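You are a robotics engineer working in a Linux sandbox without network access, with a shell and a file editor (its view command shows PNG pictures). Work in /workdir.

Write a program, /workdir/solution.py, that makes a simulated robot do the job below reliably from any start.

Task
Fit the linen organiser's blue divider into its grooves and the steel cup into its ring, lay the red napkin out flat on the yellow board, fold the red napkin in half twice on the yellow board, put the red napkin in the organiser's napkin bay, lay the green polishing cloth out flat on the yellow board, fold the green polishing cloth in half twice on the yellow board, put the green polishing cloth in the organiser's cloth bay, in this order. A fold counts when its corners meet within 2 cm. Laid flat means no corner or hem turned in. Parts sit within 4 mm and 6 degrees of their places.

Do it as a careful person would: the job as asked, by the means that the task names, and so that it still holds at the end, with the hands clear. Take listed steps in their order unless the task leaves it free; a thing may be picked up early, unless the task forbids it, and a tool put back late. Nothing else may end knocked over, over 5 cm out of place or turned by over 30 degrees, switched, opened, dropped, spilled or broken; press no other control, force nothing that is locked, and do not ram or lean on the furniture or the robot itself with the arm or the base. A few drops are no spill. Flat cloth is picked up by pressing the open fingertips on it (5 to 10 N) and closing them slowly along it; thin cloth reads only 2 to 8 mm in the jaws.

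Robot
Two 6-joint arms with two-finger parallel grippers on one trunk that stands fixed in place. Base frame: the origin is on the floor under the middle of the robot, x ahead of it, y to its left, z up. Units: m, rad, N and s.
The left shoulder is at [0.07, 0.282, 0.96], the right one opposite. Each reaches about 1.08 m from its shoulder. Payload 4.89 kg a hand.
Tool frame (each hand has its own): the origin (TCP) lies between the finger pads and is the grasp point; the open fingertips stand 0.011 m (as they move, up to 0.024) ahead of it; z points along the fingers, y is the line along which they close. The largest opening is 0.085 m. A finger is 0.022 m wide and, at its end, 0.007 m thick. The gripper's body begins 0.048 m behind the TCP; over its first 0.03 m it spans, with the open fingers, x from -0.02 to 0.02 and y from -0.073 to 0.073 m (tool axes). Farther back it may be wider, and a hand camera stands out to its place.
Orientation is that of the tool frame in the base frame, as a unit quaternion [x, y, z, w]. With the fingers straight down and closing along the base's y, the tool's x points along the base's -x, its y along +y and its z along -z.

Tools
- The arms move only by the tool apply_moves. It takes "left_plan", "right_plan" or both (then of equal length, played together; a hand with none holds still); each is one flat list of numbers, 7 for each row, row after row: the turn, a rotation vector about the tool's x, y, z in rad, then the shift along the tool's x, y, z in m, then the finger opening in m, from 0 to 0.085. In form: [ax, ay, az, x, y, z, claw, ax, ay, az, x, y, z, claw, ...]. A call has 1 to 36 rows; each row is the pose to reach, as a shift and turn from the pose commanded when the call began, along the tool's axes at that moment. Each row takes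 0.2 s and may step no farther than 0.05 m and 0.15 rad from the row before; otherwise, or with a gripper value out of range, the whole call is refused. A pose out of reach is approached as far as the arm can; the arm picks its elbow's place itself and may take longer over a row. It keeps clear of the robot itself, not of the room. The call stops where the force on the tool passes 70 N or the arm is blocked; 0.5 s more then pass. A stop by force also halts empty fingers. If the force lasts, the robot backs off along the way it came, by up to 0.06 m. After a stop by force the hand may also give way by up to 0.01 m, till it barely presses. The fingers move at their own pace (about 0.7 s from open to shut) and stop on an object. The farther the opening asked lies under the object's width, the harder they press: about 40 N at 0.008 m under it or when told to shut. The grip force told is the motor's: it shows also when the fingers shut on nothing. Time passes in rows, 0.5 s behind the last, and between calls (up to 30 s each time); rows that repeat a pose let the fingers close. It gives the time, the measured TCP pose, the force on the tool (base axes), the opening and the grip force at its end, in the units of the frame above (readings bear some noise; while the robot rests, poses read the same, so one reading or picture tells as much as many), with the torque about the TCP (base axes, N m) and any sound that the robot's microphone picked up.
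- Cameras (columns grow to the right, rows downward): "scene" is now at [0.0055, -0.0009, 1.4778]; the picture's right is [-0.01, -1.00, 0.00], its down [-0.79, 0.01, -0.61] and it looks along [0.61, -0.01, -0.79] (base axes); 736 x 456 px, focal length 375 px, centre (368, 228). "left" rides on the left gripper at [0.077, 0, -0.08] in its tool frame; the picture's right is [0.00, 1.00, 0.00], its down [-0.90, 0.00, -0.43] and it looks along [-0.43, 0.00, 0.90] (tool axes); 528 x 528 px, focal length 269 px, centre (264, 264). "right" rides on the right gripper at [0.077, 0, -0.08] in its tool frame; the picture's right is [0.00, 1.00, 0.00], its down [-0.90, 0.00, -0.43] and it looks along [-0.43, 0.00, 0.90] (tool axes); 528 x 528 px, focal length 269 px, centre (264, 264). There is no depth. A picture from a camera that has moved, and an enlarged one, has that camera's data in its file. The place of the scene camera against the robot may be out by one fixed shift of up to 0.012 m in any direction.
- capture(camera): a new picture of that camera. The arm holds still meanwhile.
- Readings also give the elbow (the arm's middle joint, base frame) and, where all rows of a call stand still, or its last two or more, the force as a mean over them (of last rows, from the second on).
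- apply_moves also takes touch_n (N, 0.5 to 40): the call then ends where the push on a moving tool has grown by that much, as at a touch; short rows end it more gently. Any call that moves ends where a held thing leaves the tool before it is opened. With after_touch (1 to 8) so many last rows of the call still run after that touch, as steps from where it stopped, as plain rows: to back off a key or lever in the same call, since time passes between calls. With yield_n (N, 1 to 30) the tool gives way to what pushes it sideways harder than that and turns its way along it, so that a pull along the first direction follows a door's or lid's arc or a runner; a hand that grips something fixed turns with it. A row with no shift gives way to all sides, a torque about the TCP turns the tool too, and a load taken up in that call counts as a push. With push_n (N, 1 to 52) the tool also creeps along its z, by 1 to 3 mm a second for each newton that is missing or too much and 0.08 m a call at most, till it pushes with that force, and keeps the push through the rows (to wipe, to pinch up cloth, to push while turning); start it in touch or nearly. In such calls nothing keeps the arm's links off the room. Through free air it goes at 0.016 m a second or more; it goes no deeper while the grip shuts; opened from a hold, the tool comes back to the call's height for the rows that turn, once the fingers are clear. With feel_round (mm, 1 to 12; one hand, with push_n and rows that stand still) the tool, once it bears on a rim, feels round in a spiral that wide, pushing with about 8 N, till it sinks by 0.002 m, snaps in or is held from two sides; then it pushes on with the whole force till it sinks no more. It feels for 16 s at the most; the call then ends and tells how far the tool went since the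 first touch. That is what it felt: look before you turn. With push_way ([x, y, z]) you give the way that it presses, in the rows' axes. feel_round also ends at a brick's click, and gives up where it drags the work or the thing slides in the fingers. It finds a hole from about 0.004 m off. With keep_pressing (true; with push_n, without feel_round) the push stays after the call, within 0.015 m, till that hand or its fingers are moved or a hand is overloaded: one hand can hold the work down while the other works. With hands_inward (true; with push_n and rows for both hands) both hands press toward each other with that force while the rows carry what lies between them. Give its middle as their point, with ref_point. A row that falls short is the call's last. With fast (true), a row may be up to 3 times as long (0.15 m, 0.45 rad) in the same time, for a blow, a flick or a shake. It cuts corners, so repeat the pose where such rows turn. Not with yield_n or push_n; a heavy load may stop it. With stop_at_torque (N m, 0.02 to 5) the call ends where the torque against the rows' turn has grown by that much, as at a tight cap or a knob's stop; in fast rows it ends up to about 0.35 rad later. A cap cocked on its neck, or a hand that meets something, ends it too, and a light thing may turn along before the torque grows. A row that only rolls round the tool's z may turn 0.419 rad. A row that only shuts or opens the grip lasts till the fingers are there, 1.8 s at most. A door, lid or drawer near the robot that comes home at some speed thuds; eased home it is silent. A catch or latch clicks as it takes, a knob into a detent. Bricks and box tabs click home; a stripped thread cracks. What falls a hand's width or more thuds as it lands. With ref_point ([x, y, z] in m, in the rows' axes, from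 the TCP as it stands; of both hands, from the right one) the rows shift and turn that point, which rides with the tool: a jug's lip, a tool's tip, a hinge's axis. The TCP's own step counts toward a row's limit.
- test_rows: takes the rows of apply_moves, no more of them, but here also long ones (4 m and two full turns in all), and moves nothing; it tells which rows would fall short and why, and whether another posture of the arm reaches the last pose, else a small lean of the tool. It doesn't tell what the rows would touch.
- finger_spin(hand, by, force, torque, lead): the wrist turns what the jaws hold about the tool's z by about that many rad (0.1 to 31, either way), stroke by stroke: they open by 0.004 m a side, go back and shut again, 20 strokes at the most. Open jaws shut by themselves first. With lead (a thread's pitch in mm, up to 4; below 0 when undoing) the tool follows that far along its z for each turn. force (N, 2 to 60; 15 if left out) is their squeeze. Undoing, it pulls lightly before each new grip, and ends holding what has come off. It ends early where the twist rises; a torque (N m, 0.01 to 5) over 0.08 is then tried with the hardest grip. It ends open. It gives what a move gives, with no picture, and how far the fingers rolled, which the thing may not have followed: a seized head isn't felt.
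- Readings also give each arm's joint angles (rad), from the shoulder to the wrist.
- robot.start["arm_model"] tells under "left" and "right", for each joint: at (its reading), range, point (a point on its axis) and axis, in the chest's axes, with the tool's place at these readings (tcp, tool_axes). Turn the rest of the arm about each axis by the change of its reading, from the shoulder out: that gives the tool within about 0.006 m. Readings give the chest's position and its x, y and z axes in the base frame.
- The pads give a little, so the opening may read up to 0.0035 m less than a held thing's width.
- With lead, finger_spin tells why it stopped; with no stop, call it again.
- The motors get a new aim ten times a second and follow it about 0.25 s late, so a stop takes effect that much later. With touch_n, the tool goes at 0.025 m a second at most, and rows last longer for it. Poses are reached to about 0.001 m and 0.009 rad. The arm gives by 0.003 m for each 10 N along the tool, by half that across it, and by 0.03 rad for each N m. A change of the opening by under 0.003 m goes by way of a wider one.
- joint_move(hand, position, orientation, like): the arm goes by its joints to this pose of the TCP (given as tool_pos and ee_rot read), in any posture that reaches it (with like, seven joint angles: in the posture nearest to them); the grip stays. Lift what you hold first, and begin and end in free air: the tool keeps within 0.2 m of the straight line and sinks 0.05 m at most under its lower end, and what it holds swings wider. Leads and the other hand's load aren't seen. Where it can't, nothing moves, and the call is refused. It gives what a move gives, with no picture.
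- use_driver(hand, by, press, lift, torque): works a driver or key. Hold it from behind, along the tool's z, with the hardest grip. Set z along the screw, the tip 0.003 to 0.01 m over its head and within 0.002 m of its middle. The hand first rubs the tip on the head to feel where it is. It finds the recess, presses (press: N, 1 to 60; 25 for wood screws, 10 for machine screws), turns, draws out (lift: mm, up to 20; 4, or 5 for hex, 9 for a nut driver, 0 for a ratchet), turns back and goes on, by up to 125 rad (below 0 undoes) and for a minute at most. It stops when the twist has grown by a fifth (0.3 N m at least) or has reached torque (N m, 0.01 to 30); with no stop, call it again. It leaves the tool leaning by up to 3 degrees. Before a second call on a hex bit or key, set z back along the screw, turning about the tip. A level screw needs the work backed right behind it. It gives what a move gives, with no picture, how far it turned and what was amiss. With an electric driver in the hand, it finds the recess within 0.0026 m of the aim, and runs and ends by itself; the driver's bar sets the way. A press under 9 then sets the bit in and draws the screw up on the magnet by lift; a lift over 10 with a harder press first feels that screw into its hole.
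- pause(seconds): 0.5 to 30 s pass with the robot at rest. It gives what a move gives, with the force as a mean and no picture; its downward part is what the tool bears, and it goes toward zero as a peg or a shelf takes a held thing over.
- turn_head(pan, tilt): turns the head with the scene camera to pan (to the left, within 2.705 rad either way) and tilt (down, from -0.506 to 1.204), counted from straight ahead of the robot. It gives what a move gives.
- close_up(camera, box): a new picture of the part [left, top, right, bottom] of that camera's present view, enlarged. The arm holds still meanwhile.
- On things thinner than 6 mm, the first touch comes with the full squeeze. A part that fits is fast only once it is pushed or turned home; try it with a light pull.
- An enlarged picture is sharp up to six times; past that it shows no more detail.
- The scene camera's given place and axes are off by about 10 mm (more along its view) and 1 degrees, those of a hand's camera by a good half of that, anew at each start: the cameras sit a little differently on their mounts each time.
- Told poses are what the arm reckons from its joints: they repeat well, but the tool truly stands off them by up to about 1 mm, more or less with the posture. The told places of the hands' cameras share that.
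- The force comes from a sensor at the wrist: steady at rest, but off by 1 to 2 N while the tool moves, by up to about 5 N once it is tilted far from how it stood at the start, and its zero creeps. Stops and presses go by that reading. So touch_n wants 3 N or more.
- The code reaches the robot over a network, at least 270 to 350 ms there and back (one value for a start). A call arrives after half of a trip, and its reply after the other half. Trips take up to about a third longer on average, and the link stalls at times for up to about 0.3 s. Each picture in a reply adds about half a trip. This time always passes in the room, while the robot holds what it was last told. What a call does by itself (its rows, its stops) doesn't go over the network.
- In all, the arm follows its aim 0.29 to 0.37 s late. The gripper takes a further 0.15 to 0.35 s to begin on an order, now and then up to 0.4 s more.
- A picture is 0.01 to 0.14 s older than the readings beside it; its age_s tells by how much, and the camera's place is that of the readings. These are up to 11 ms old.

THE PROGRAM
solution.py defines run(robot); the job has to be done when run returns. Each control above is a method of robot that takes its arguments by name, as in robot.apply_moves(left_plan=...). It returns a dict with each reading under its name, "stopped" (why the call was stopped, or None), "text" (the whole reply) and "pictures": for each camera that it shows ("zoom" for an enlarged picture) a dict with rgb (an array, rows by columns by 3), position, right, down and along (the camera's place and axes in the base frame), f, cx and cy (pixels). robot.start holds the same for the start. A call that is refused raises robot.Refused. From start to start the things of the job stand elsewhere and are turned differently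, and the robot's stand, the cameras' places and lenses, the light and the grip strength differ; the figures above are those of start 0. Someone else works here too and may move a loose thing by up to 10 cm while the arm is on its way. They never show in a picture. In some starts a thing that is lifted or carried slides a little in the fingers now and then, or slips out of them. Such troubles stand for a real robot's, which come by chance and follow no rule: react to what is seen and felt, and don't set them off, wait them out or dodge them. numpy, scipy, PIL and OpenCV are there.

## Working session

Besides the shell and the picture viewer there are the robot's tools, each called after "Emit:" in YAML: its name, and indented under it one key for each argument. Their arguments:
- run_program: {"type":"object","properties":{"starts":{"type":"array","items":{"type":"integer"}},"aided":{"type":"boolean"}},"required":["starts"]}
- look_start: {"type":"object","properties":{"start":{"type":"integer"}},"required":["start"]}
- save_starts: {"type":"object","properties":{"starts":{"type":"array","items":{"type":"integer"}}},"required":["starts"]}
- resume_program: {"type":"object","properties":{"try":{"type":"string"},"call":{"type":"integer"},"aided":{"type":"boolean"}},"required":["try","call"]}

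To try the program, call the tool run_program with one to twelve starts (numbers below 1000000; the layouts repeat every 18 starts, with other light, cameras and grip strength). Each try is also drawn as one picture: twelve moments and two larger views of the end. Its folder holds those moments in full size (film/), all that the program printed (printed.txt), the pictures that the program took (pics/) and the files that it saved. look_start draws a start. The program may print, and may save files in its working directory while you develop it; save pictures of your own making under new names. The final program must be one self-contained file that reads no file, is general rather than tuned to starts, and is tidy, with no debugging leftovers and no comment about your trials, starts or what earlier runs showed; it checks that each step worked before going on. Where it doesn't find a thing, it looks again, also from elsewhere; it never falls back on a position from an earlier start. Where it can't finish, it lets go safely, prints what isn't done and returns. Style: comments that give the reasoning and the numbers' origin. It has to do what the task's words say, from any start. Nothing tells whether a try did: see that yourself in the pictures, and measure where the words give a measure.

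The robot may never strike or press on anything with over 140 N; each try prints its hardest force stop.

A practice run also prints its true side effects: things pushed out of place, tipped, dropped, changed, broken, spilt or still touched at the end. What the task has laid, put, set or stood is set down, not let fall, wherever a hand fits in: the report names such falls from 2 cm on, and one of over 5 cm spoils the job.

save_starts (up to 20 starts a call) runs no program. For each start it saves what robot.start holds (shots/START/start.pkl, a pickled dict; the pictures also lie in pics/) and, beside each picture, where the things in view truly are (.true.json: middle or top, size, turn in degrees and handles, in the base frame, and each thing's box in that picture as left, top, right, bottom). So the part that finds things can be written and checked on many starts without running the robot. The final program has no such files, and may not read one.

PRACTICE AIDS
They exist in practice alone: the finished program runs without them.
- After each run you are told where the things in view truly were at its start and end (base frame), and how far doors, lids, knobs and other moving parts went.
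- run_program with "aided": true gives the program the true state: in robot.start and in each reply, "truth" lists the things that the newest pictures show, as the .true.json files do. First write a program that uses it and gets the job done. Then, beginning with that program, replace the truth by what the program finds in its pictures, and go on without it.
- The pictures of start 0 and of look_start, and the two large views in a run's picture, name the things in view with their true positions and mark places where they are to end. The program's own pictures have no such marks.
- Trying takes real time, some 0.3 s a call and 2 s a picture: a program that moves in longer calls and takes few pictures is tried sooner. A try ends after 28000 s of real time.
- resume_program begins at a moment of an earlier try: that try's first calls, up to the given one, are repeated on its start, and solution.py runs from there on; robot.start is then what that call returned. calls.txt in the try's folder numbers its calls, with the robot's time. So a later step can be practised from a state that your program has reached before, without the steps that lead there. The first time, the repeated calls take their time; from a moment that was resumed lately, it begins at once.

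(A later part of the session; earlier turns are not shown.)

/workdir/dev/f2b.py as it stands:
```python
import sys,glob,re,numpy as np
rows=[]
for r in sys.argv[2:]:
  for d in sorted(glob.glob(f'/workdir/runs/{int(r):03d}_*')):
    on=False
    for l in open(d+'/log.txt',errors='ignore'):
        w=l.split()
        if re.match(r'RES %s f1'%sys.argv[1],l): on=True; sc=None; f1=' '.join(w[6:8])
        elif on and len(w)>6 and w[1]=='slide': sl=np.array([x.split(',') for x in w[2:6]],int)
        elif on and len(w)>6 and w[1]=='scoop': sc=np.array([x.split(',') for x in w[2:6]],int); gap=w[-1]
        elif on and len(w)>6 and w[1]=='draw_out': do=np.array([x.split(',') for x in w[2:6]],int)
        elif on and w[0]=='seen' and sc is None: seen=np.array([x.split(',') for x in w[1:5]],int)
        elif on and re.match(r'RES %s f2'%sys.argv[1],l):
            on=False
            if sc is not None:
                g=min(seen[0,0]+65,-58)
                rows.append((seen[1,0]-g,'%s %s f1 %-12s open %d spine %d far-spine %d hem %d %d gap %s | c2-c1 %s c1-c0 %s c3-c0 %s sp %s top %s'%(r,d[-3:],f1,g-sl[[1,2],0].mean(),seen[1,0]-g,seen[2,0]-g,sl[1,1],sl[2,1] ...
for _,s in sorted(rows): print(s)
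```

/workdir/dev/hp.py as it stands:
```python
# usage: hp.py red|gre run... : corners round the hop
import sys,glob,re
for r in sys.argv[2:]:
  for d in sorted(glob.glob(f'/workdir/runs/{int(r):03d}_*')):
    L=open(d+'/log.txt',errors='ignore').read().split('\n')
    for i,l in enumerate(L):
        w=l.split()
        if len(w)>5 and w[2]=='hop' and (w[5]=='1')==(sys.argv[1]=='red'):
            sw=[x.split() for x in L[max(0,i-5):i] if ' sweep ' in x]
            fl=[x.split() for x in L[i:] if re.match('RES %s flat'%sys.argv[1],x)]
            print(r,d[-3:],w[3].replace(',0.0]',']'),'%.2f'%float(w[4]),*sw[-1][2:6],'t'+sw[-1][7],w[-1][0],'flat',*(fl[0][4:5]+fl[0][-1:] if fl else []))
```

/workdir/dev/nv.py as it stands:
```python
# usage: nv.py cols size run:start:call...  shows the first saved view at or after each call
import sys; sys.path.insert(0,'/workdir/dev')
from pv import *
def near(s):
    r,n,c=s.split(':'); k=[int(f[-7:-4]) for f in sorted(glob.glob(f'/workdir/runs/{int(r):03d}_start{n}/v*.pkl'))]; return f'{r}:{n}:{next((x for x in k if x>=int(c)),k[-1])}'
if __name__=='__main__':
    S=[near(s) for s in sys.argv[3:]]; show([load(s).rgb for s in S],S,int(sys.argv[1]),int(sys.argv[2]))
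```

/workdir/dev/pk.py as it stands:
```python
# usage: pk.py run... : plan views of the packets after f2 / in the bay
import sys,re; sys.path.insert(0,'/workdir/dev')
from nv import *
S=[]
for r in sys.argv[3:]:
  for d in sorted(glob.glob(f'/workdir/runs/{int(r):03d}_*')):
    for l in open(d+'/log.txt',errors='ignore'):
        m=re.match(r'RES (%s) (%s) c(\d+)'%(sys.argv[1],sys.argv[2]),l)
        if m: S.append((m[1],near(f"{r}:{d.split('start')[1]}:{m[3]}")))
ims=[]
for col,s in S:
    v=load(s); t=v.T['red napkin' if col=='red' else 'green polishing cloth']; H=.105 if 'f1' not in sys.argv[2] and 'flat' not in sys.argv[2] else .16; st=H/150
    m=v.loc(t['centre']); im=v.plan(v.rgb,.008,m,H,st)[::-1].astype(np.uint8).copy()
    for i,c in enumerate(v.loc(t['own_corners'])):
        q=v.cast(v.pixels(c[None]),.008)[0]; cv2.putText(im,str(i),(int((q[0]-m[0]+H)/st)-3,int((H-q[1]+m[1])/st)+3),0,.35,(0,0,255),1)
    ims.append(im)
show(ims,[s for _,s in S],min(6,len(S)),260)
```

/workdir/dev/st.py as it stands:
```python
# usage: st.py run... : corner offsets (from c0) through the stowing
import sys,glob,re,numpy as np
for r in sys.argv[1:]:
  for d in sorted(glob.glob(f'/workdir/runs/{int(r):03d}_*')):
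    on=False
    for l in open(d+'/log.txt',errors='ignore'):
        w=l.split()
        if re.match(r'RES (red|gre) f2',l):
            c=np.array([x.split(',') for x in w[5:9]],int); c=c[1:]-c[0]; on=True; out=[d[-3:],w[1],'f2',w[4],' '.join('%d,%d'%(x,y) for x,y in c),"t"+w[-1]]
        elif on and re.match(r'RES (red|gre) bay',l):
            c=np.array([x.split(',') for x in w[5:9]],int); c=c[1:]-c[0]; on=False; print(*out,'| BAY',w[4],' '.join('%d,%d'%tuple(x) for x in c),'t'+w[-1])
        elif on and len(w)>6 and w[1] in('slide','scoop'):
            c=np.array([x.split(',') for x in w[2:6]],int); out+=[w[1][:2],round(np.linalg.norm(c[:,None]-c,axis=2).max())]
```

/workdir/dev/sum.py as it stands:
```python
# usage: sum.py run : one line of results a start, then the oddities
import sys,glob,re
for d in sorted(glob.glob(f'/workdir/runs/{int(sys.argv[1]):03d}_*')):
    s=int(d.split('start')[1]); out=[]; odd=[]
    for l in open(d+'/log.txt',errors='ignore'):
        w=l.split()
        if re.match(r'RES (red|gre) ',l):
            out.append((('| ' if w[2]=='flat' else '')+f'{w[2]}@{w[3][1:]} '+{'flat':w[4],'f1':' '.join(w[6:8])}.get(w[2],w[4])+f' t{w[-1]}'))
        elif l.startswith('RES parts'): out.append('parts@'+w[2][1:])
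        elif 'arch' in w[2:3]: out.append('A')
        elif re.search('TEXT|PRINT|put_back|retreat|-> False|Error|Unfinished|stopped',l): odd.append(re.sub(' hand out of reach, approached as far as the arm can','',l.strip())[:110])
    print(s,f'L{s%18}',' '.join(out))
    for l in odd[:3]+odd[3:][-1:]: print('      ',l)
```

Emit:
run_program:
  starts: [176,180,183,186,187,191,193,199,190,196]
  aided: true

```text
start 176: the program ran to its end; ended at 835 s after 316 calls; force stops 0; side effects: none; picture: runs/082_start176/film.png
truly, at the start (base frame, m): divider middle [0.866, 0.052, 0.773], turned -47.0 degrees; straw cup middle [0.788, 0.214, 0.775], turned -17.0 degrees; red napkin middle [0.467, 0.05, 0.738], its own corners [[0.296, 0.069, 0.71], [0.47, -0.106, 0.698], [0.638, 0.038, 0.747], [0.473, 0.224, 0.74]], 98% lying open; yellow board top [0.721, -0.081, 0.744], turned -45.0 degrees; organiser's napkin bay top [0.87, -0.3, 0.745], turned -45.0 degrees; green polishing cloth middle [0.609, 0.184, 0.741], its own corners [[0.419, 0.199, 0.738], [0.585, 0.0, 0.746], [0.789, 0.166, 0.741], [0.623, 0.366, 0.741]], 100% lying open; organiser's cloth bay top [0.993, -0.177, 0.745], turned -45.0 degrees
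truly, at the end (base frame, m): divider middle [0.932, -0.239, 0.772], turned -45.0 degrees; straw cup middle [0.951, -0.053, 0.78], turned -28.0 degrees; red napkin middle [0.855, -0.298, 0.75], its own corners [[0.939, -0.305, 0.746], [0.938, -0.308, 0.747], [0.938, -0.3, 0.749], [0.933, -0.301, 0.746]], 29% lying open; yellow board top [0.721, -0.081, 0.744], turned -45.0 degrees; organiser's napkin bay top [0.87, -0.3, 0.745], turned -45.0 degrees; green polishing cloth middle [1.0, -0.176, 0.75], its own corners [[0.998, -0.086, 0.746], [1.001, -0.089, 0.748], [0.989, -0.091, 0.751], [0.99, -0.095, 0.746]], 28% lying open; organiser's cloth bay top [0.993, -0.177, 0.745], turned -45.0 degrees; linen organiser middle [0.91, -0.217, 0.757], turned -45.0 degrees

start 180: the program ran to its end; ended at 857 s after 322 calls; force stops 0; side effects: none; picture: runs/082_start180/film.png
truly, at the start (base frame, m): divider middle [0.856, 0.049, 0.773], turned -47.0 degrees; straw cup middle [0.77, 0.16, 0.775], turned 129.0 degrees; red napkin middle [0.476, 0.061, 0.739], its own corners [[0.304, 0.094, 0.717], [0.448, -0.091, 0.698], [0.644, 0.02, 0.747], [0.512, 0.231, 0.741]], 100% lying open; yellow board top [0.721, -0.081, 0.744], turned -45.0 degrees; organiser's napkin bay top [0.87, -0.3, 0.745], turned -45.0 degrees; green polishing cloth middle [0.612, 0.219, 0.739], its own corners [[0.43, 0.203, 0.715], [0.611, 0.035, 0.745], [0.792, 0.225, 0.741], [0.616, 0.388, 0.709]], 100% lying open; organiser's cloth bay top [0.993, -0.177, 0.745], turned -45.0 degrees; measure leaflet middle [0.956, 0.459, 0.873], turned 45.0 degrees
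truly, at the end (base frame, m): divider middle [0.932, -0.239, 0.772], turned -45.0 degrees; straw cup middle [0.952, -0.053, 0.78], turned 117.0 degrees; red napkin middle [0.857, -0.295, 0.75], its own corners [[0.943, -0.299, 0.747], [0.939, -0.297, 0.748], [0.939, -0.288, 0.75], [0.935, -0.294, 0.746]], 28% lying open; yellow board top [0.721, -0.081, 0.744], turned -45.0 degrees; organiser's napkin bay top [0.87, -0.3, 0.745], turned -45.0 degrees; green polishing cloth middle [0.999, -0.176, 0.75], its own corners [[0.995, -0.085, 0.747], [0.996, -0.091, 0.749], [0.982, -0.092, 0.751], [0.997, -0.093, 0.746]], 28% lying open; organiser's cloth bay top [0.993, -0.177, 0.745], turned -45.0 degrees; linen organiser middle [0.91, -0.217, 0.757], turned -45.0 degrees

start 183: the program ran to its end; ended at 857 s after 318 calls; force stops 0; side effects: none; picture: runs/082_start183/film.png
truly, at the start (base frame, m): divider middle [0.796, 0.122, 0.773], turned -44.0 degrees; straw cup middle [0.684, 0.228, 0.775], turned 147.0 degrees; red napkin middle [0.421, 0.115, 0.74], its own corners [[0.251, 0.095, 0.709], [0.443, -0.061, 0.74], [0.592, 0.143, 0.746], [0.39, 0.287, 0.74]], 100% lying open; yellow board top [0.651, -0.01, 0.744], turned -45.0 degrees; organiser's napkin bay top [0.799, -0.229, 0.745], turned -45.0 degrees; green polishing cloth middle [0.553, 0.311, 0.738], its own corners [[0.377, 0.292, 0.707], [0.549, 0.128, 0.742], [0.733, 0.314, 0.741], [0.562, 0.476, 0.703]], 98% lying open; organiser's cloth bay top [0.922, -0.106, 0.745], turned -45.0 degrees; linen organiser middle [0.84, -0.147, 0.757], turned -45.0 degrees
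truly, at the end (base frame, m): divider middle [0.861, -0.169, 0.772], turned -45.0 degrees; straw cup middle [0.879, 0.016, 0.78], turned 151.0 degrees; red napkin middle [0.781, -0.226, 0.75], its own corners [[0.864, -0.239, 0.747], [0.864, -0.238, 0.748], [0.863, -0.233, 0.749], [0.859, -0.235, 0.746]], 28% lying open; yellow board top [0.651, -0.01, 0.744], turned -45.0 degrees; organiser's napkin bay top [0.799, -0.23, 0.745], turned -45.0 degrees; green polishing cloth middle [0.918, -0.11, 0.75], its own corners [[0.92, -0.02, 0.746], [0.915, -0.024, 0.749], [0.898, -0.025, 0.748], [0.907, -0.031, 0.746]], 29% lying open; organiser's cloth bay top [0.922, -0.107, 0.745], turned -45.0 degrees; linen organiser middle [0.839, -0.148, 0.757], turned -45.0 degrees

start 186: the program ran to its end; ended at 851 s after 324 calls; force stops 0; side effects: none; picture: runs/082_start186/film.png
truly, at the start (base frame, m): divider middle [0.799, 0.198, 0.773], turned -44.0 degrees; straw cup middle [0.707, 0.283, 0.775], turned 127.0 degrees; red napkin middle [0.408, 0.184, 0.739], its own corners [[0.239, 0.186, 0.706], [0.419, 0.014, 0.717], [0.58, 0.193, 0.748], [0.394, 0.358, 0.74]], 100% lying open; yellow board top [0.651, 0.061, 0.744], turned -45.0 degrees; organiser's napkin bay top [0.799, -0.158, 0.745], turned -45.0 degrees; green polishing cloth middle [0.553, 0.373, 0.739], its own corners [[0.373, 0.362, 0.711], [0.542, 0.189, 0.743], [0.733, 0.37, 0.741], [0.561, 0.546, 0.715]], 99% lying open; organiser's cloth bay top [0.922, -0.035, 0.745], turned -45.0 degrees; linen organiser middle [0.84, -0.076, 0.757], turned -45.0 degrees; measure leaflet middle [0.885, 0.6, 0.873], turned 45.0 degrees; divider rest middle [0.799, 0.198,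 0.75], turned -44.0 degrees
truly, at the end (base frame, m): divider middle [0.863, -0.096, 0.772], turned -45.0 degrees; straw cup middle [0.884, 0.09, 0.78], turned 118.0 degrees; red napkin middle [0.785, -0.155, 0.75], its own corners [[0.87, -0.166, 0.746], [0.867, -0.168, 0.747], [0.864, -0.165, 0.751], [0.864, -0.16, 0.746]], 28% lying open; yellow board top [0.651, 0.061, 0.744], turned -45.0 degrees; organiser's napkin bay top [0.801, -0.157, 0.745], turned -45.0 degrees; green polishing cloth middle [0.925, -0.035, 0.749], its own corners [[0.918, 0.055, 0.747], [0.918, 0.052, 0.749], [0.91, 0.048, 0.751], [0.922, 0.047, 0.746]], 28% lying open; organiser's cloth bay top [0.925, -0.035, 0.745], turned -45.0 degrees; linen organiser middle [0.842, -0.075, 0.757], turned -45.0 degrees

start 187: the program ran to its end; ended at 851 s after 315 calls; force stops 0; side effects: none; picture: runs/082_start187/film.png
truly, at the start (base frame, m): divider middle [0.829, -0.052, 0.773], turned -42.0 degrees; straw cup middle [0.739, 0.035, 0.775], turned 137.0 degrees; red napkin middle [0.437, -0.04, 0.739], its own corners [[0.266, -0.015, 0.711], [0.409, -0.199, 0.705], [0.606, -0.074, 0.749], [0.467, 0.133, 0.741]], 100% lying open; yellow board top [0.686, -0.187, 0.744], turned -45.0 degrees; organiser's napkin bay top [0.834, -0.406, 0.745], turned -45.0 degrees; green polishing cloth middle [0.591, 0.119, 0.74], its own corners [[0.413, 0.13, 0.707], [0.561, -0.063, 0.742], [0.771, 0.095, 0.741], [0.61, 0.292, 0.717]], 100% lying open; organiser's cloth bay top [0.957, -0.283, 0.745], turned -45.0 degrees
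truly, at the end (base frame, m): divider middle [0.897, -0.344, 0.772], turned -45.0 degrees; straw cup middle [0.916, -0.159, 0.78], turned 127.0 degrees; red napkin middle [0.819, -0.403, 0.75], its own corners [[0.899, -0.408, 0.747], [0.904, -0.413, 0.747], [0.902, -0.408, 0.749], [0.896, -0.405, 0.746]], 28% lying open; yellow board top [0.686, -0.187, 0.744], turned -45.0 degrees; organiser's napkin bay top [0.834, -0.406, 0.745], turned -45.0 degrees; green polishing cloth middle [0.954, -0.288, 0.751], its own corners [[0.953, -0.2, 0.748], [0.949, -0.201, 0.748], [0.933, -0.2, 0.747], [0.953, -0.209, 0.746]], 29% lying open; organiser's cloth bay top [0.957, -0.283, 0.745], turned -45.0 degrees; linen organiser middle [0.875, -0.323, 0.757], turned -45.0 degrees

start 191: the program ran to its end; ended at 983 s after 376 calls; force stops 0; side effects: none; picture: runs/082_start191/film.png
truly, at the start (base frame, m): divider middle [0.793, -0.017, 0.773], turned -44.0 degrees; straw cup middle [0.706, 0.089, 0.775], turned 134.0 degrees; red napkin middle [0.441, -0.019, 0.741], its own corners [[0.259, -0.011, 0.741], [0.426, -0.196, 0.739], [0.615, -0.029, 0.745], [0.447, 0.156, 0.741]], 100% lying open; yellow board top [0.651, -0.151, 0.744], turned -45.0 degrees; organiser's napkin bay top [0.799, -0.371, 0.745], turned -45.0 degrees; green polishing cloth middle [0.555, 0.155, 0.74], its own corners [[0.375, 0.159, 0.711], [0.534, -0.028, 0.742], [0.734, 0.139, 0.741], [0.565, 0.329, 0.718]], 100% lying open; organiser's cloth bay top [0.922, -0.247, 0.745], turned -45.0 degrees; measure leaflet middle [0.885, 0.388, 0.873], turned 45.0 degrees; divider rest middle [0.793, -0.017, 0.75], turned -44.0 degrees
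truly, at the end (base frame, m): divider middle [0.861, -0.309, 0.772], turned -45.0 degrees; straw cup middle [0.882, -0.124, 0.78], turned 23.0 degrees; red napkin middle [0.79, -0.369, 0.75], its own corners [[0.877, -0.363, 0.747], [0.875, -0.365, 0.748], [0.871, -0.358, 0.749], [0.868, -0.361, 0.746]], 28% lying open; yellow board top [0.651, -0.151, 0.744], turned -45.0 degrees; organiser's napkin bay top [0.799, -0.371, 0.745], turned -45.0 degrees; green polishing cloth middle [0.924, -0.255, 0.752], its own corners [[0.92, -0.166, 0.748], [0.923, -0.173, 0.751], [0.904, -0.17, 0.749], [0.922, -0.176, 0.746]], 27% lying open; organiser's cloth bay top [0.922, -0.248, 0.745], turned -45.0 degrees; linen organiser middle [0.84, -0.288, 0.757], turned -45.0 degrees

start 193: the program ran to its end; ended at 878 s after 333 calls; force stops 0; side effects: none; picture: runs/082_start193/film.png
truly, at the start (base frame, m): divider middle [0.826, 0.169, 0.773], turned -39.0 degrees; straw cup middle [0.732, 0.253, 0.775], turned 137.0 degrees; red napkin middle [0.433, 0.167, 0.739], its own corners [[0.251, 0.179, 0.734], [0.425, 0.002, 0.71], [0.605, 0.154, 0.746], [0.443, 0.341, 0.738]], 100% lying open; yellow board top [0.686, 0.025, 0.744], turned -45.0 degrees; organiser's napkin bay top [0.834, -0.194, 0.745], turned -45.0 degrees; green polishing cloth middle [0.593, 0.34, 0.739], its own corners [[0.408, 0.34, 0.721], [0.581, 0.156, 0.742], [0.774, 0.335, 0.741], [0.595, 0.504, 0.705]], 100% lying open; organiser's cloth bay top [0.957, -0.071, 0.745], turned -45.0 degrees; linen organiser middle [0.875, -0.111, 0.757], turned -45.0 degrees
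truly, at the end (base frame, m): divider middle [0.896, -0.132, 0.772], turned -45.0 degrees; straw cup middle [0.915, 0.053, 0.78], turned 148.0 degrees; red napkin middle [0.819, -0.191, 0.75], its own corners [[0.904, -0.2, 0.747], [0.9, -0.202, 0.748], [0.9, -0.193, 0.749], [0.897, -0.195, 0.746]], 28% lying open; yellow board top [0.686, 0.025, 0.744], turned -45.0 degrees; organiser's napkin bay top [0.834, -0.194, 0.745], turned -45.0 degrees; green polishing cloth middle [0.954, -0.069, 0.749], its own corners [[0.945, 0.024, 0.748], [0.952, 0.019, 0.751], [0.943, 0.012, 0.753], [0.95, 0.015, 0.746]], 28% lying open; organiser's cloth bay top [0.957, -0.071, 0.745], turned -45.0 degrees; linen organiser middle [0.875, -0.111, 0.757], turned -45.0 degrees

start 199: the program ran to its end; ended at 949 s after 381 calls; force stops 0; side effects: none; picture: runs/082_start199/film.png
truly, at the start (base frame, m): divider middle [0.868, 0.121, 0.773], turned -44.0 degrees; straw cup middle [0.769, 0.215, 0.775], turned 140.0 degrees; red napkin middle [0.487, 0.099, 0.738], its own corners [[0.322, 0.108, 0.701], [0.502, -0.064, 0.709], [0.659, 0.104, 0.745], [0.476, 0.273, 0.741]], 96% lying open; yellow board top [0.721, -0.01, 0.744], turned -45.0 degrees; organiser's napkin bay top [0.87, -0.229, 0.745], turned -45.0 degrees; green polishing cloth middle [0.625, 0.293, 0.74], its own corners [[0.435, 0.277, 0.734], [0.632, 0.109, 0.747], [0.806, 0.306, 0.741], [0.618, 0.464, 0.711]], 100% lying open; organiser's cloth bay top [0.993, -0.106, 0.745], turned -45.0 degrees; measure leaflet middle [0.956, 0.529, 0.873], turned 45.0 degrees; linen organiser middle [0.91, -0.147, 0.757], turned -45.0 degrees; divider rest middle [0.868, 0.121, 0.75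], turned -44.0 degrees
truly, at the end (base frame, m): divider middle [0.931, -0.169, 0.772], turned -45.0 degrees; straw cup middle [0.95, 0.016, 0.78], turned 143.0 degrees; red napkin middle [0.859, -0.226, 0.75], its own corners [[0.943, -0.231, 0.746], [0.942, -0.232, 0.747], [0.944, -0.22, 0.748], [0.937, -0.225, 0.746]], 28% lying open; yellow board top [0.721, -0.01, 0.744], turned -45.0 degrees; organiser's napkin bay top [0.87, -0.23, 0.745], turned -45.0 degrees; green polishing cloth middle [0.989, -0.105, 0.75], its own corners [[0.99, -0.017, 0.747], [0.99, -0.022, 0.749], [0.964, -0.018, 0.758], [0.99, -0.022, 0.746]], 30% lying open; organiser's cloth bay top [0.993, -0.107, 0.745], turned -45.0 degrees; linen organiser middle [0.91, -0.147, 0.757], turned -45.0 degrees

start 190: the program ran to its end; ended at 980 s after 372 calls; force stops 0; side effects: none; picture: runs/082_start190/film.png
truly, at the start (base frame, m): divider middle [0.873, 0.197, 0.773], turned -35.0 degrees; straw cup middle [0.781, 0.291, 0.775], turned 131.0 degrees; red napkin middle [0.486, 0.181, 0.74], its own corners [[0.324, 0.174, 0.699], [0.504, 0.006, 0.732], [0.657, 0.204, 0.747], [0.459, 0.354, 0.74]], 100% lying open; yellow board top [0.721, 0.061, 0.744], turned -45.0 degrees; organiser's napkin bay top [0.87, -0.158, 0.745], turned -45.0 degrees; green polishing cloth middle [0.616, 0.353, 0.74], its own corners [[0.426, 0.345, 0.734], [0.615, 0.169, 0.746], [0.797, 0.359, 0.741], [0.61, 0.532, 0.724]], 100% lying open; organiser's cloth bay top [0.993, -0.035, 0.745], turned -45.0 degrees; linen organiser middle [0.91, -0.076, 0.757], turned -45.0 degrees; divider rest middle [0.873, 0.197, 0.75], turned -35.0 degrees
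truly, at the end (base frame, m): divider middle [0.933, -0.1, 0.772], turned -45.0 degrees; straw cup middle [0.952, 0.085, 0.78], turned 24.0 degrees; red napkin middle [0.854, -0.155, 0.75], its own corners [[0.938, -0.167, 0.747], [0.938, -0.166, 0.747], [0.938, -0.157, 0.752], [0.931, -0.163, 0.746]], 29% lying open; yellow board top [0.721, 0.061, 0.744], turned -45.0 degrees; organiser's napkin bay top [0.871, -0.16, 0.745], turned -45.0 degrees; green polishing cloth middle [0.996, -0.04, 0.75], its own corners [[0.991, 0.052, 0.746], [0.997, 0.047, 0.748], [0.989, 0.045, 0.751], [0.985, 0.041, 0.746]], 28% lying open; organiser's cloth bay top [0.994, -0.037, 0.745], turned -45.0 degrees; linen organiser middle [0.911, -0.078, 0.757], turned -45.0 degrees

start 196: the program ran to its end; ended at 859 s after 338 calls; force stops 0; side effects: none; picture: runs/082_start196/film.png
truly, at the start (base frame, m): divider middle [0.761, 0.025, 0.773], turned -43.0 degrees; straw cup middle [0.657, 0.113, 0.775], turned 131.0 degrees; red napkin middle [0.361, 0.035, 0.739], its own corners [[0.179, 0.032, 0.733], [0.358, -0.141, 0.731], [0.534, 0.035, 0.741], [0.358, 0.208, 0.73]], 100% lying open; yellow board top [0.615, -0.116, 0.744], turned -45.0 degrees; organiser's napkin bay top [0.764, -0.335, 0.745], turned -45.0 degrees; green polishing cloth middle [0.511, 0.171, 0.741], its own corners [[0.32, 0.162, 0.739], [0.511, -0.013, 0.747], [0.692, 0.177, 0.741], [0.503, 0.351, 0.73]], 100% lying open; organiser's cloth bay top [0.887, -0.212, 0.745], turned -45.0 degrees; linen organiser middle [0.804, -0.253, 0.757], turned -45.0 degrees; divider rest middle [0.761, 0.025, 0.75], turned -43.0 degrees
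truly, at the end (base frame, m): divider middle [0.826, -0.274, 0.772], turned -45.0 degrees; straw cup middle [0.846, -0.089, 0.78], turned 117.0 degrees; red napkin middle [0.754, -0.334, 0.749], its own corners [[0.842, -0.336, 0.746], [0.839, -0.334, 0.748], [0.832, -0.33, 0.752], [0.833, -0.327, 0.746]], 28% lying open; yellow board top [0.615, -0.116, 0.744], turned -45.0 degrees; organiser's napkin bay top [0.764, -0.335, 0.745], turned -45.0 degrees; green polishing cloth middle [0.889, -0.219, 0.75], its own corners [[0.896, -0.131, 0.746], [0.897, -0.133, 0.748], [0.887, -0.13, 0.748], [0.888, -0.14, 0.746]], 28% lying open; organiser's cloth bay top [0.887, -0.212, 0.745], turned -45.0 degrees; linen organiser middle [0.804, -0.253, 0.757], turned -45.0 degrees
```

```bash
cd /workdir/dev; python3 sum.py 82; python3 st.py 82 | grep gre; python3 f2b.py gre 82; python3 pk.py gre f2 82; cp /tmp/m.png /tmp/m1.png; python3 pk.py gre bay 82; for s in 176 187 199; do echo $s; awk '/RES gre flat/,/RES gre f1/' ../runs/082_start$s/log.txt | cut -c1-120; done
```

```text
176 L14 parts@112 | flat@145 247 t6 f1@172 -1,-1 -1,2 t16 f2@191 6 t31 bay@215 9 t28 | flat@240 254 t9 f1@267 2,-4 -3,1 t16 f2@286 7 t28 bay@315 13 t28
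180 L0 parts@112 | flat@145 248 t6 f1@172 -1,-2 0,4 t16 f2@191 9 t33 bay@215 12 t27 | flat@246 255 t8 f1@273 1,-3 -4,4 t16 f2@292 7 t27 bay@321 16 t26
183 L3 parts@114 | flat@147 247 t7 f1@174 1,-2 -1,1 t15 f2@193 6 t32 bay@217 6 t27 | flat@242 255 t7 f1@269 2,-4 -3,4 t16 f2@288 6 t36 bay@317 23 t29
       c304 TEXT stopped in row 2 (right hand): the held thing left the tool; the commanded pose is now the measured 
186 L6 parts@120 | flat@153 248 t5 f1@180 1,-1 -2,2 t16 f2@199 6 t31 bay@223 9 t27 | flat@248 256 t7 f1@275 5,-8 -2,4 t18 f2@294 15 t25 bay@323 13 t23
       132 c54 insert left [250.1,37.0,28.7] 0.03 -> False
       144 c59 put_back left [-1.7,200.8,29.7] 0.06 -> None
187 L7 parts@111 | flat@144 248 t6 f1@171 1,-2 -1,1 t15 f2@190 6 t32 bay@214 11 t27 | flat@239 255 t7 f1@266 3,-6 -1,6 t16 f2@285 13 t33 bay@314 22 t40
       c38 TEXT left: row 12 (row 12: joint 3 at its end (1 is at the shoulder); short by 0.01 m and 0.0 rad)
       c79 TEXT left: row 3 (row 3: joint 3 at its end (1 is at the shoulder); short by 0.01 m and 0.0 rad)
190 L10 parts@168 | flat@201 248 t6 f1@228 1,-1 0,6 t15 f2@247 12 t32 bay@271 11 t25 | flat@296 254 t7 f1@323 3,-4 -4,2 t16 f2@342 10 t26 bay@371 14 t25
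       c71 TEXT stopped in row 12 (left hand): the held thing left the tool; the commanded pose is now the measured o
       c96 TEXT stopped in row 28 (left hand): the held thing left the tool; the commanded pose is now the measured o
       c131 TEXT stopped in row 7 (left hand): the held thing left the tool; the commanded pose is now the measured o
191 L11 parts@179 | flat@205 248 t3 f1@232 2,-2 -1,2 t15 f2@251 9 t26 bay@275 9 t28 | flat@300 235 t14 f1@327 1,5 -4,8 t17 f2@346 11 t34 bay@375 19 t37
       c48 TEXT stopped in row 1 (right hand): the held thing left the tool; the commanded pose is now the measured o
       c91 TEXT stopped in row 12 (left hand): the held thing left the tool; the commanded pose is now the measured o
       c109 TEXT stopped in row 17 (left hand): the held thing left the tool; the commanded pose is now the measured 
       c130 TEXT stopped in row 23 (left hand): the held thing left the tool; the commanded pose is now the measured 
193 L13 parts@129 | flat@162 246 t6 f1@189 1,-1 0,1 t16 f2@208 7 t41 bay@232 9 t28 | flat@257 255 t8 f1@284 2,-5 -4,-2 t16 f2@303 9 t25 bay@332 13 t23
196 L16 parts@112 | flat@149 246 t5 f1@188 -2,1 -3,-4 t15 f2@207 9 t27 bay@231 13 t24 | flat@256 254 t7 f1@283 1,-1 -3,3 t16 f2@302 11 t35 bay@337 12 t28
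       c220 TEXT right: row 19 (row 19: the arm would meet the robot's body; short by 0.017 m and 0.0 rad)
       c222 TEXT right: row 8 (row 8: the arm would meet the robot's body; short by 0.005 m and 0.0 rad)
       c327 TEXT right: row 19 (row 19: the arm would meet the robot's body; short by 0.013 m and 0.0 rad)
       c329 TEXT right: row 8 (row 8: the arm would meet the robot's body; short by 0.004 m and 0.0 rad)
199 L1 parts@172 | flat@198 247 t3 f1@225 1,-1 -1,3 t15 f2@244 9 t32 bay@268 12 t28 | flat@305 253 t6 f1@332 1,0 -3,8 t17 f2@351 13 t30 bay@380 29 t26
       c96 TEXT stopped in row 12 (left hand): the held thing left the tool; the commanded pose is now the measured o
       c135 TEXT stopped in row 13 (left hand): the held thing left the tool; the commanded pose is now the measured 
176 gre f2 7 7,0 5,-2 4,2 t28 sl 6 sl 6 sc 10 | BAY 13 5,0 -2,-9 1,-12 t28
180 gre f2 7 4,-4 1,-5 4,0 t27 sl 9 sl 9 sc 12 | BAY 16 5,-3 -4,-14 7,-4 t26
183 gre f2 6 4,-3 0,-2 4,1 t36 sl 7 sl 7 sc 11 | BAY 23 -1,-7 -12,-19 -2,-17 t29
186 gre f2 15 0,-1 -4,-6 8,3 t25 sl 15 sl 14 sc 16 | BAY 13 2,-2 -1,-11 8,-3 t23
187 gre f2 13 1,-1 -4,-4 7,2 t33 sl 15 sl 20 sc 21 | BAY 22 -2,-4 -14,-14 7,-6 t40
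190 gre f2 10 8,5 7,2 5,1 t26 sl 10 sl 10 sc 8 | BAY 14 8,1 4,-6 4,-12 t25
191 gre f2 11 6,-3 -3,-7 -3,-1 t34 sl 11 sl 13 sc 16 | BAY 19 7,-3 -8,-14 9,-6 t37
193 gre f2 9 3,-2 4,-6 5,0 t25 sl 9 sl 9 sc 12 | BAY 13 8,1 7,-10 10,-3 t23
196 gre f2 11 10,5 4,2 2,1 t35 sl 10 sl 10 sl 11 sc 11 | BAY 12 2,-1 -7,-6 1,-12 t28
199 gre f2 13 -2,-5 -10,-7 0,0 t30 sl 17 sl 23 sc 29 | BAY 29 3,-4 -18,-20 3,-4 t26
82 176 f1 2,-4 -3,1    open 57 spine 72 far-spine 68 hem -191 -194 gap 2.8 | c2-c1 [-2 -3  1] c1-c0 [7 0 2] c3-c0 [ 4  1 -1] sp 7 top 28
82 199 f1 1,0 -3,8     open 65 spine 73 far-spine 55 hem -193 -196 gap 2.7 | c2-c1 [-9 -2  0] c1-c0 [-1 -5  1] c3-c0 [ 1  0 -1] sp 13 top 30
82 193 f1 2,-5 -4,-2   open 55 spine 74 far-spine 67 hem -194 -196 gap 2.8 | c2-c1 [ 2 -5  2] c1-c0 [ 2 -1  3] c3-c0 [ 5  0 -1] sp 9 top 25
82 191 f1 1,5 -4,8     open 53 spine 75 far-spine 65 hem -191 -194 gap 3.2 | c2-c1 [-9 -4  4] c1-c0 [ 6 -3  4] c3-c0 [-3  0 -1] sp 11 top 34
82 186 f1 5,-8 -2,4    open 64 spine 77 far-spine 59 hem -191 -193 gap 2.9 | c2-c1 [-4 -5  1] c1-c0 [ 0 -1  2] c3-c0 [ 8  2 -1] sp 15 top 25
82 187 f1 3,-6 -1,6    open 59 spine 79 far-spine 63 hem -195 -196 gap 2.8 | c2-c1 [-5 -3  0] c1-c0 [ 0 -1  2] c3-c0 [ 6  2 -1] sp 13 top 33
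82 180 f1 1,-3 -4,4    open 58 spine 81 far-spine 66 hem -191 -193 gap 2.4 | c2-c1 [-3 -1  1] c1-c0 [ 5 -4  2] c3-c0 [ 5  0 -1] sp 7 top 27
82 183 f1 2,-4 -3,4    open 58 spine 81 far-spine 67 hem -194 -195 gap 2.9 | c2-c1 [-4  0  1] c1-c0 [ 4 -3  2] c3-c0 [ 4  1 -1] sp 6 top 36
82 190 f1 3,-4 -4,2    open 55 spine 82 far-spine 73 hem -193 -196 gap 2.8 | c2-c1 [-1 -3  2] c1-c0 [8 5 1] c3-c0 [ 5  1 -1] sp 10 top 26
82 196 f1 1,-1 -3,3    open 53 spine 84 far-spine 69 hem -194 -196 gap 3.3 | c2-c1 [-5 -3  1] c1-c0 [10  4  2] c3-c0 [ 2  1 -1] sp 11 top 35
176
RES gre flat c240 254 360 top 9
  c244 slide -116,-197,-14 140,-192,-8 147,61,1 -113,62,1 top 8
     seen -124,-204 137,-199 146,57 -111,60
  c251 scoop -112,-201,15 140,-192,-11 144,61,1 -117,57,1 top 15 l 2.0
  c252 carry -113,-189,26 139,-195,-15 141,59,1 -120,52,1 top 26 l 2.0
  c256 scoop -113,-189,26 138,-195,8 141,58,1 -119,51,1 top 26 l 2.0 r 2.0
RISES gre [-105.8,-0.0,-2.6] [119.1,0.0,0.7]
  c257 carry -112,-215,227 139,-214,224 145,-219,-35 -115,-213,-33 top 227 l 2.0 r 2.0
  c258 carry -113,78,140 138,79,137 143,-70,1 -117,-69,1 top 140 l 2.0 r 2.0
  c259 carry -113,11,91 138,13,90 143,-70,1 -118,-68,1 top 91 l 2.0 r 2.0
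     seen -117,-71 12,-79 2,18 -112,30
     seen -17,-74 143,-70 146,31 -27,21
  c262 placed -111,-58,35 141,-65,30 145,-74,1 -116,-66,1 top 35 l 2.0 r 2.0
  c264 draw_out -113,-69,2 142,-73,3 145,-74,1 -116,-66,1 top 16
     seen -116,-67 143,-74 157,65 -113,65
RES gre f1 c267 4 4 2,-4 -3,1 top 16
187
RES gre flat c239 255 361 top 7
  c243 slide -115,-197,-12 141,-192,-13 148,61,1 -111,63,1 top 6
     seen -124,-204 134,-199 147,60 -110,65
  c250 scoop -113,-200,13 141,-192,-14 146,61,1 -115,58,1 top 13 l 2.0
  c251 carry -113,-188,23 141,-192,-14 145,60,1 -115,56,1 top 23 l 2.0
  c255 scoop -114,-189,24 142,-193,5 144,59,1 -117,54,1 top 24 l 2.0 r 1.6
RISES gre [-105.6,0.0,2.4] [116.1,0.0,2.3]
  c256 carry -113,-216,227 142,-214,224 146,-220,-32 -109,-218,-33 top 227 l 2.0 r 1.6
  c257 carry -115,78,142 141,81,135 143,-71,1 -118,-66,1 top 142 l 2.0 r 1.6
  c258 carry -114,12,93 141,14,88 143,-71,1 -118,-66,1 top 93 l 2.0 r 1.6
     seen -116,-68 18,-77 13,16 -112,30
     seen -21,-80 143,-71 148,31 -32,27
  c261 placed -108,-59,33 146,-63,29 145,-76,1 -115,-64,1 top 33 l 1.6 r 1.6
  c263 draw_out -113,-70,2 144,-69,3 145,-76,1 -115,-64,1 top 16
     seen -114,-69 142,-76 156,66 -113,67
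RES gre f1 c266 6 7 3,-6 -1,6 top 16
199
RES gre flat c305 253 358 top 6
  c309 slide -117,-199,-13 136,-195,-9 146,61,1 -114,62,1 top 5
     seen -124,-206 132,-202 145,59 -113,60
  c316 scoop -115,-201,11 136,-196,-10 143,61,1 -117,57,1 top 11 l 2.4
  c317 carry -115,-189,23 136,-196,-10 142,60,1 -119,55,1 top 23 l 2.0
  c321 scoop -115,-190,23 136,-195,6 141,61,1 -120,54,1 top 23 l 2.0 r 2.0
RISES gre [-105.8,-0.0,-2.2] [114.3,0.0,2.2]
  c322 carry -115,-215,222 138,-214,225 148,-216,-35 -110,-217,-38 top 225 l 2.0 r 2.0
  c323 carry -117,77,136 135,80,137 144,-74,1 -116,-71,1 top 137 l 2.0 r 2.0
  c324 carry -115,10,89 138,13,89 143,-73,1 -116,-71,1 top 89 l 2.0 r 2.0
     seen -116,-72 18,-84 3,21 -112,29
     seen -22,-77 145,-71 148,31 -33,28
  c327 placed -108,-59,32 143,-65,30 147,-79,1 -113,-68,1 top 32 l 2.0 r 2.0
  c329 draw_out -112,-68,3 143,-70,5 146,-79,1 -113,-68,1 top 17
     seen -114,-67 146,-78 158,61 -107,65
RES gre f1 c332 2 10 1,0 -3,8 top 17
```

View /tmp/m1.png

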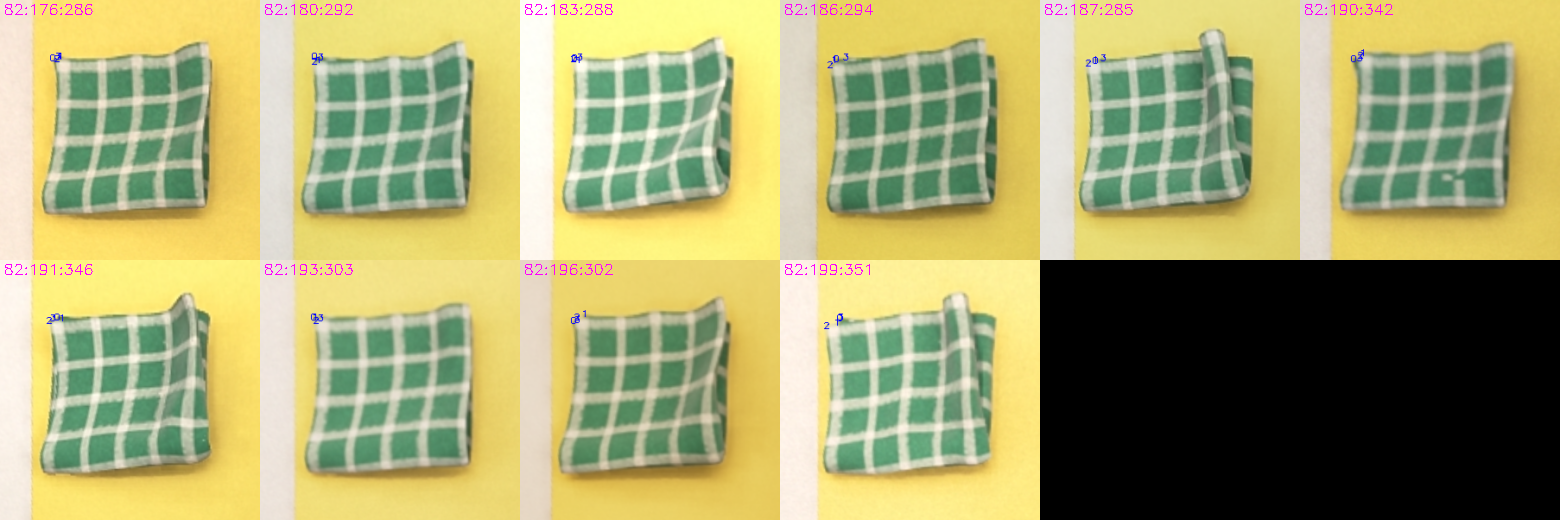

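View /tmp/m.png

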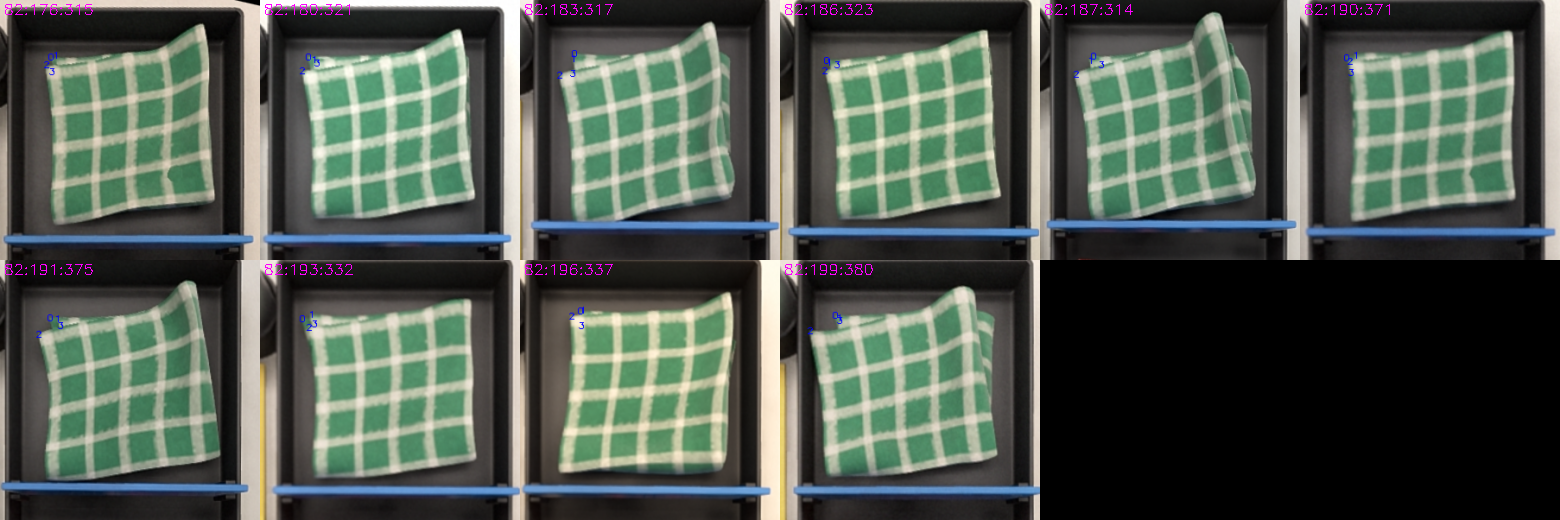

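```bash
cd /workdir/dev; python3 hp.py gre 82; for s in 183 199; do echo $s; awk '/RES gre f1/,/RES gre bay/' ../runs/082_start$s/log.txt | cut -c1-120; done; echo; awk '/RES red bay/,/RES gre flat/' ../runs/082_start191/log.txt | cut -c1-120
```

```text
82 176 [-172.5,-33.2] -0.10 -306,-83,-3 -55,-62,1 -48,173,-3 -308,180,-3 t21 T flat 254 9
82 180 [-183.0,8.0] 0.02 -299,-85,-3 -56,-14,1 -112,233,-3 -364,170,-3 t8 T flat 255 8
82 183 [-176.0,27.8] -0.13 -311,-34,-3 -61,0,1 -78,253,-3 -337,229,-3 t9 T flat 255 7
82 186 [-188.0,18.9] -0.03 -302,-68,-3 -57,-4,1 -104,245,-3 -359,189,-3 t9 T flat 256 7
82 187 [-192.0,4.7] -0.13 -303,-66,-3 -55,-22,1 -81,230,-3 -340,194,-3 t9 T flat 255 7
82 190 [-174.0,6.0] 0.02 -304,-78,-3 -57,-21,5 -100,232,-3 -355,180,-3 t7 T flat 254 7
82 191 [-178.3,10.5] -0.33 -293,-39,-3 -59,-21,1 -42,210,13 -287,224,-3 t16 T flat 235 14
82 193 [-187.0,22.9] -0.05 -298,-56,-3 -52,5,1 -86,242,-3 -344,202,-3 t15 T flat 255 8
82 196 [-177.6,-14.5] -0.30 -306,-50,-3 -56,-50,2 -47,202,-3 -298,212,-3 t8 T flat 254 7
82 199 [-171.0,25.0] 0.04 -299,-65,-3 -55,-4,2 -100,249,-3 -355,193,-3 t6 T flat 253 6
183
RES gre f1 c269 4 5 2,-4 -3,4 top 16
  c274 slide -134,62,2 -128,-194,-3 -132,-195,-9 -130,64,1 top 16
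     seen -137,-206 9,-196 -5,67 -134,63
  c281 scoop -134,61,2 -126,-194,8 -128,-196,7 -131,63,1 top 16 l 2.9
  c283 placed -134,60,2 -129,55,18 -132,55,23 -130,61,1 top 40 l 2.5
  c285 draw_out -134,60,2 -130,57,4 -134,57,5 -130,61,1 top 36
     seen -140,-67 -8,-50 -12,77 -136,59
RES gre f2 c288 6 -2,1 2,-2 -2,-1 2,2 top 36
  c298 slide 29,-73,2 32,-77,4 29,-77,5 33,-73,1 top 25
     seen -1,-197 154,-216 166,-82 30,-73
     c304 TEXT stopped in row 2 (right hand): the held thing left the tool; the commanded pose is now the measured one
  c304 slide 13,-73,2 17,-76,4 14,-76,5 17,-71,1 top 24
     seen 0,-199 156,-198 153,-68 15,-72
  c310 scoop 15,-74,2 18,-78,4 15,-82,5 19,-73,1 top 28 r 4.0
LAY gre - scoop c310 11 -4,-1 -1,-5 -4,-9 end 103
  c311 carry 19,-131,70 25,-130,79 11,-130,91 23,-135,67 top 202 r 3.6
LAY gre 0 wall c313 22 1,16 1,11 -11,-2 end 80
RES gre bay c317 23 4,11 3,4 -8,-8 2,-6 top 29
199
RES gre f1 c332 2 10 1,0 -3,8 top 17
  c337 slide -134,62,3 -124,-193,-3 -132,-196,-9 -134,63,1 top 17
     seen -128,-203 10,-196 -8,69 -135,63
  c344 scoop -134,59,3 -123,-197,2 -131,-199,1 -134,62,1 top 17 l 2.7
  c346 placed -134,59,2 -134,54,9 -142,53,19 -133,59,1 top 44 l 2.4
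  c348 draw_out -134,59,2 -135,54,3 -144,52,3 -133,59,1 top 30
     seen -144,-68 -8,-56 -7,63 -145,53
RES gre f2 c351 13 3,3 1,-2 -7,-4 3,3 top 30
  c361 slide 28,-75,2 27,-79,3 16,-83,3 30,-74,1 top 29
     seen 11,-207 160,-211 168,-76 18,-81
  c367 slide 17,-68,2 15,-72,3 0,-82,1 18,-67,1 top 27
     seen 4,-206 155,-198 146,-72 0,-82
  c373 scoop 16,-72,2 15,-77,4 -4,-89,1 18,-70,1 top 26 r 4.0
LAY gre - scoop c373 29 -1,-1 -3,-7 -22,-19 end 102
  c374 carry 32,-144,64 28,-130,71 6,-138,84 37,-139,57 top 194 r 4.0
LAY gre 0 wall c376 28 -4,4 -1,2 -22,-13 end 87
RES gre bay c380 29 3,7 6,3 -15,-13 6,3 top 26

RES red bay c275 9 4,2 4,-1 -4,1 -4,-3 top 28
     seen -408,63 -155,-5 -72,233 -328,286
  c281 sweep -387,67,-3 -152,30,7 -68,235,0 -310,318,-3 top 21 l 2.8
  c284 sweep -293,-39,-3 -59,-21,1 -42,210,13 -287,224,-3 top 16
 731 c285 hop [-178.3,10.5,0.0] -0.3328 -1 ((0 -0.005 0.04) (0.06132 -0.05 0.04) (0.09132 -0.035 0.012) (0.09632 -0.035 
     seen -304,-47 -41,-13 -38,209 -294,223
  c291 slide -302,-129,-3 -72,-135,1 -25,108,5 -278,133,-3 top 16
     seen -311,-136 -48,-120 -22,108 -286,133
  c298 slide -125,-142,1 110,-142,1 140,111,5 -114,122,1 top 14
     seen -126,-139 112,-141 142,111 -112,121
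RES gre flat c300 235 346 top 14
```

```bash
cd /workdir/dev; grep -ln "crease" x*.py e*.py 2>/dev/null; grep -n -B1 -A14 "def crease" x*.py | cut -c1-200 | head -60; ls ../runs | grep "^06[3-6]"; for d in ../runs/06[56]_*; do echo $d; grep "VARIANT\|^RES" $d/log.txt | cut -c1-110; done | head -70
```

```text
063_start164
064_start167
065_start171
066_start171
../runs/065_start171
VARIANT red,2
RES red f2 c31 8 0,2 -1,3 -2,-1 4,-4 top 23
RES red bay c61 12 -4,0 -4,1 3,-1 5,0 top 26
../runs/066_start171
VARIANT red,2,crease=0,grip=.069
RES red f2 c21 6 -1,2 0,2 -2,-2 3,-2 top 26
RES red bay c45 11 -5,0 -4,0 6,-2 2,2 top 23
```

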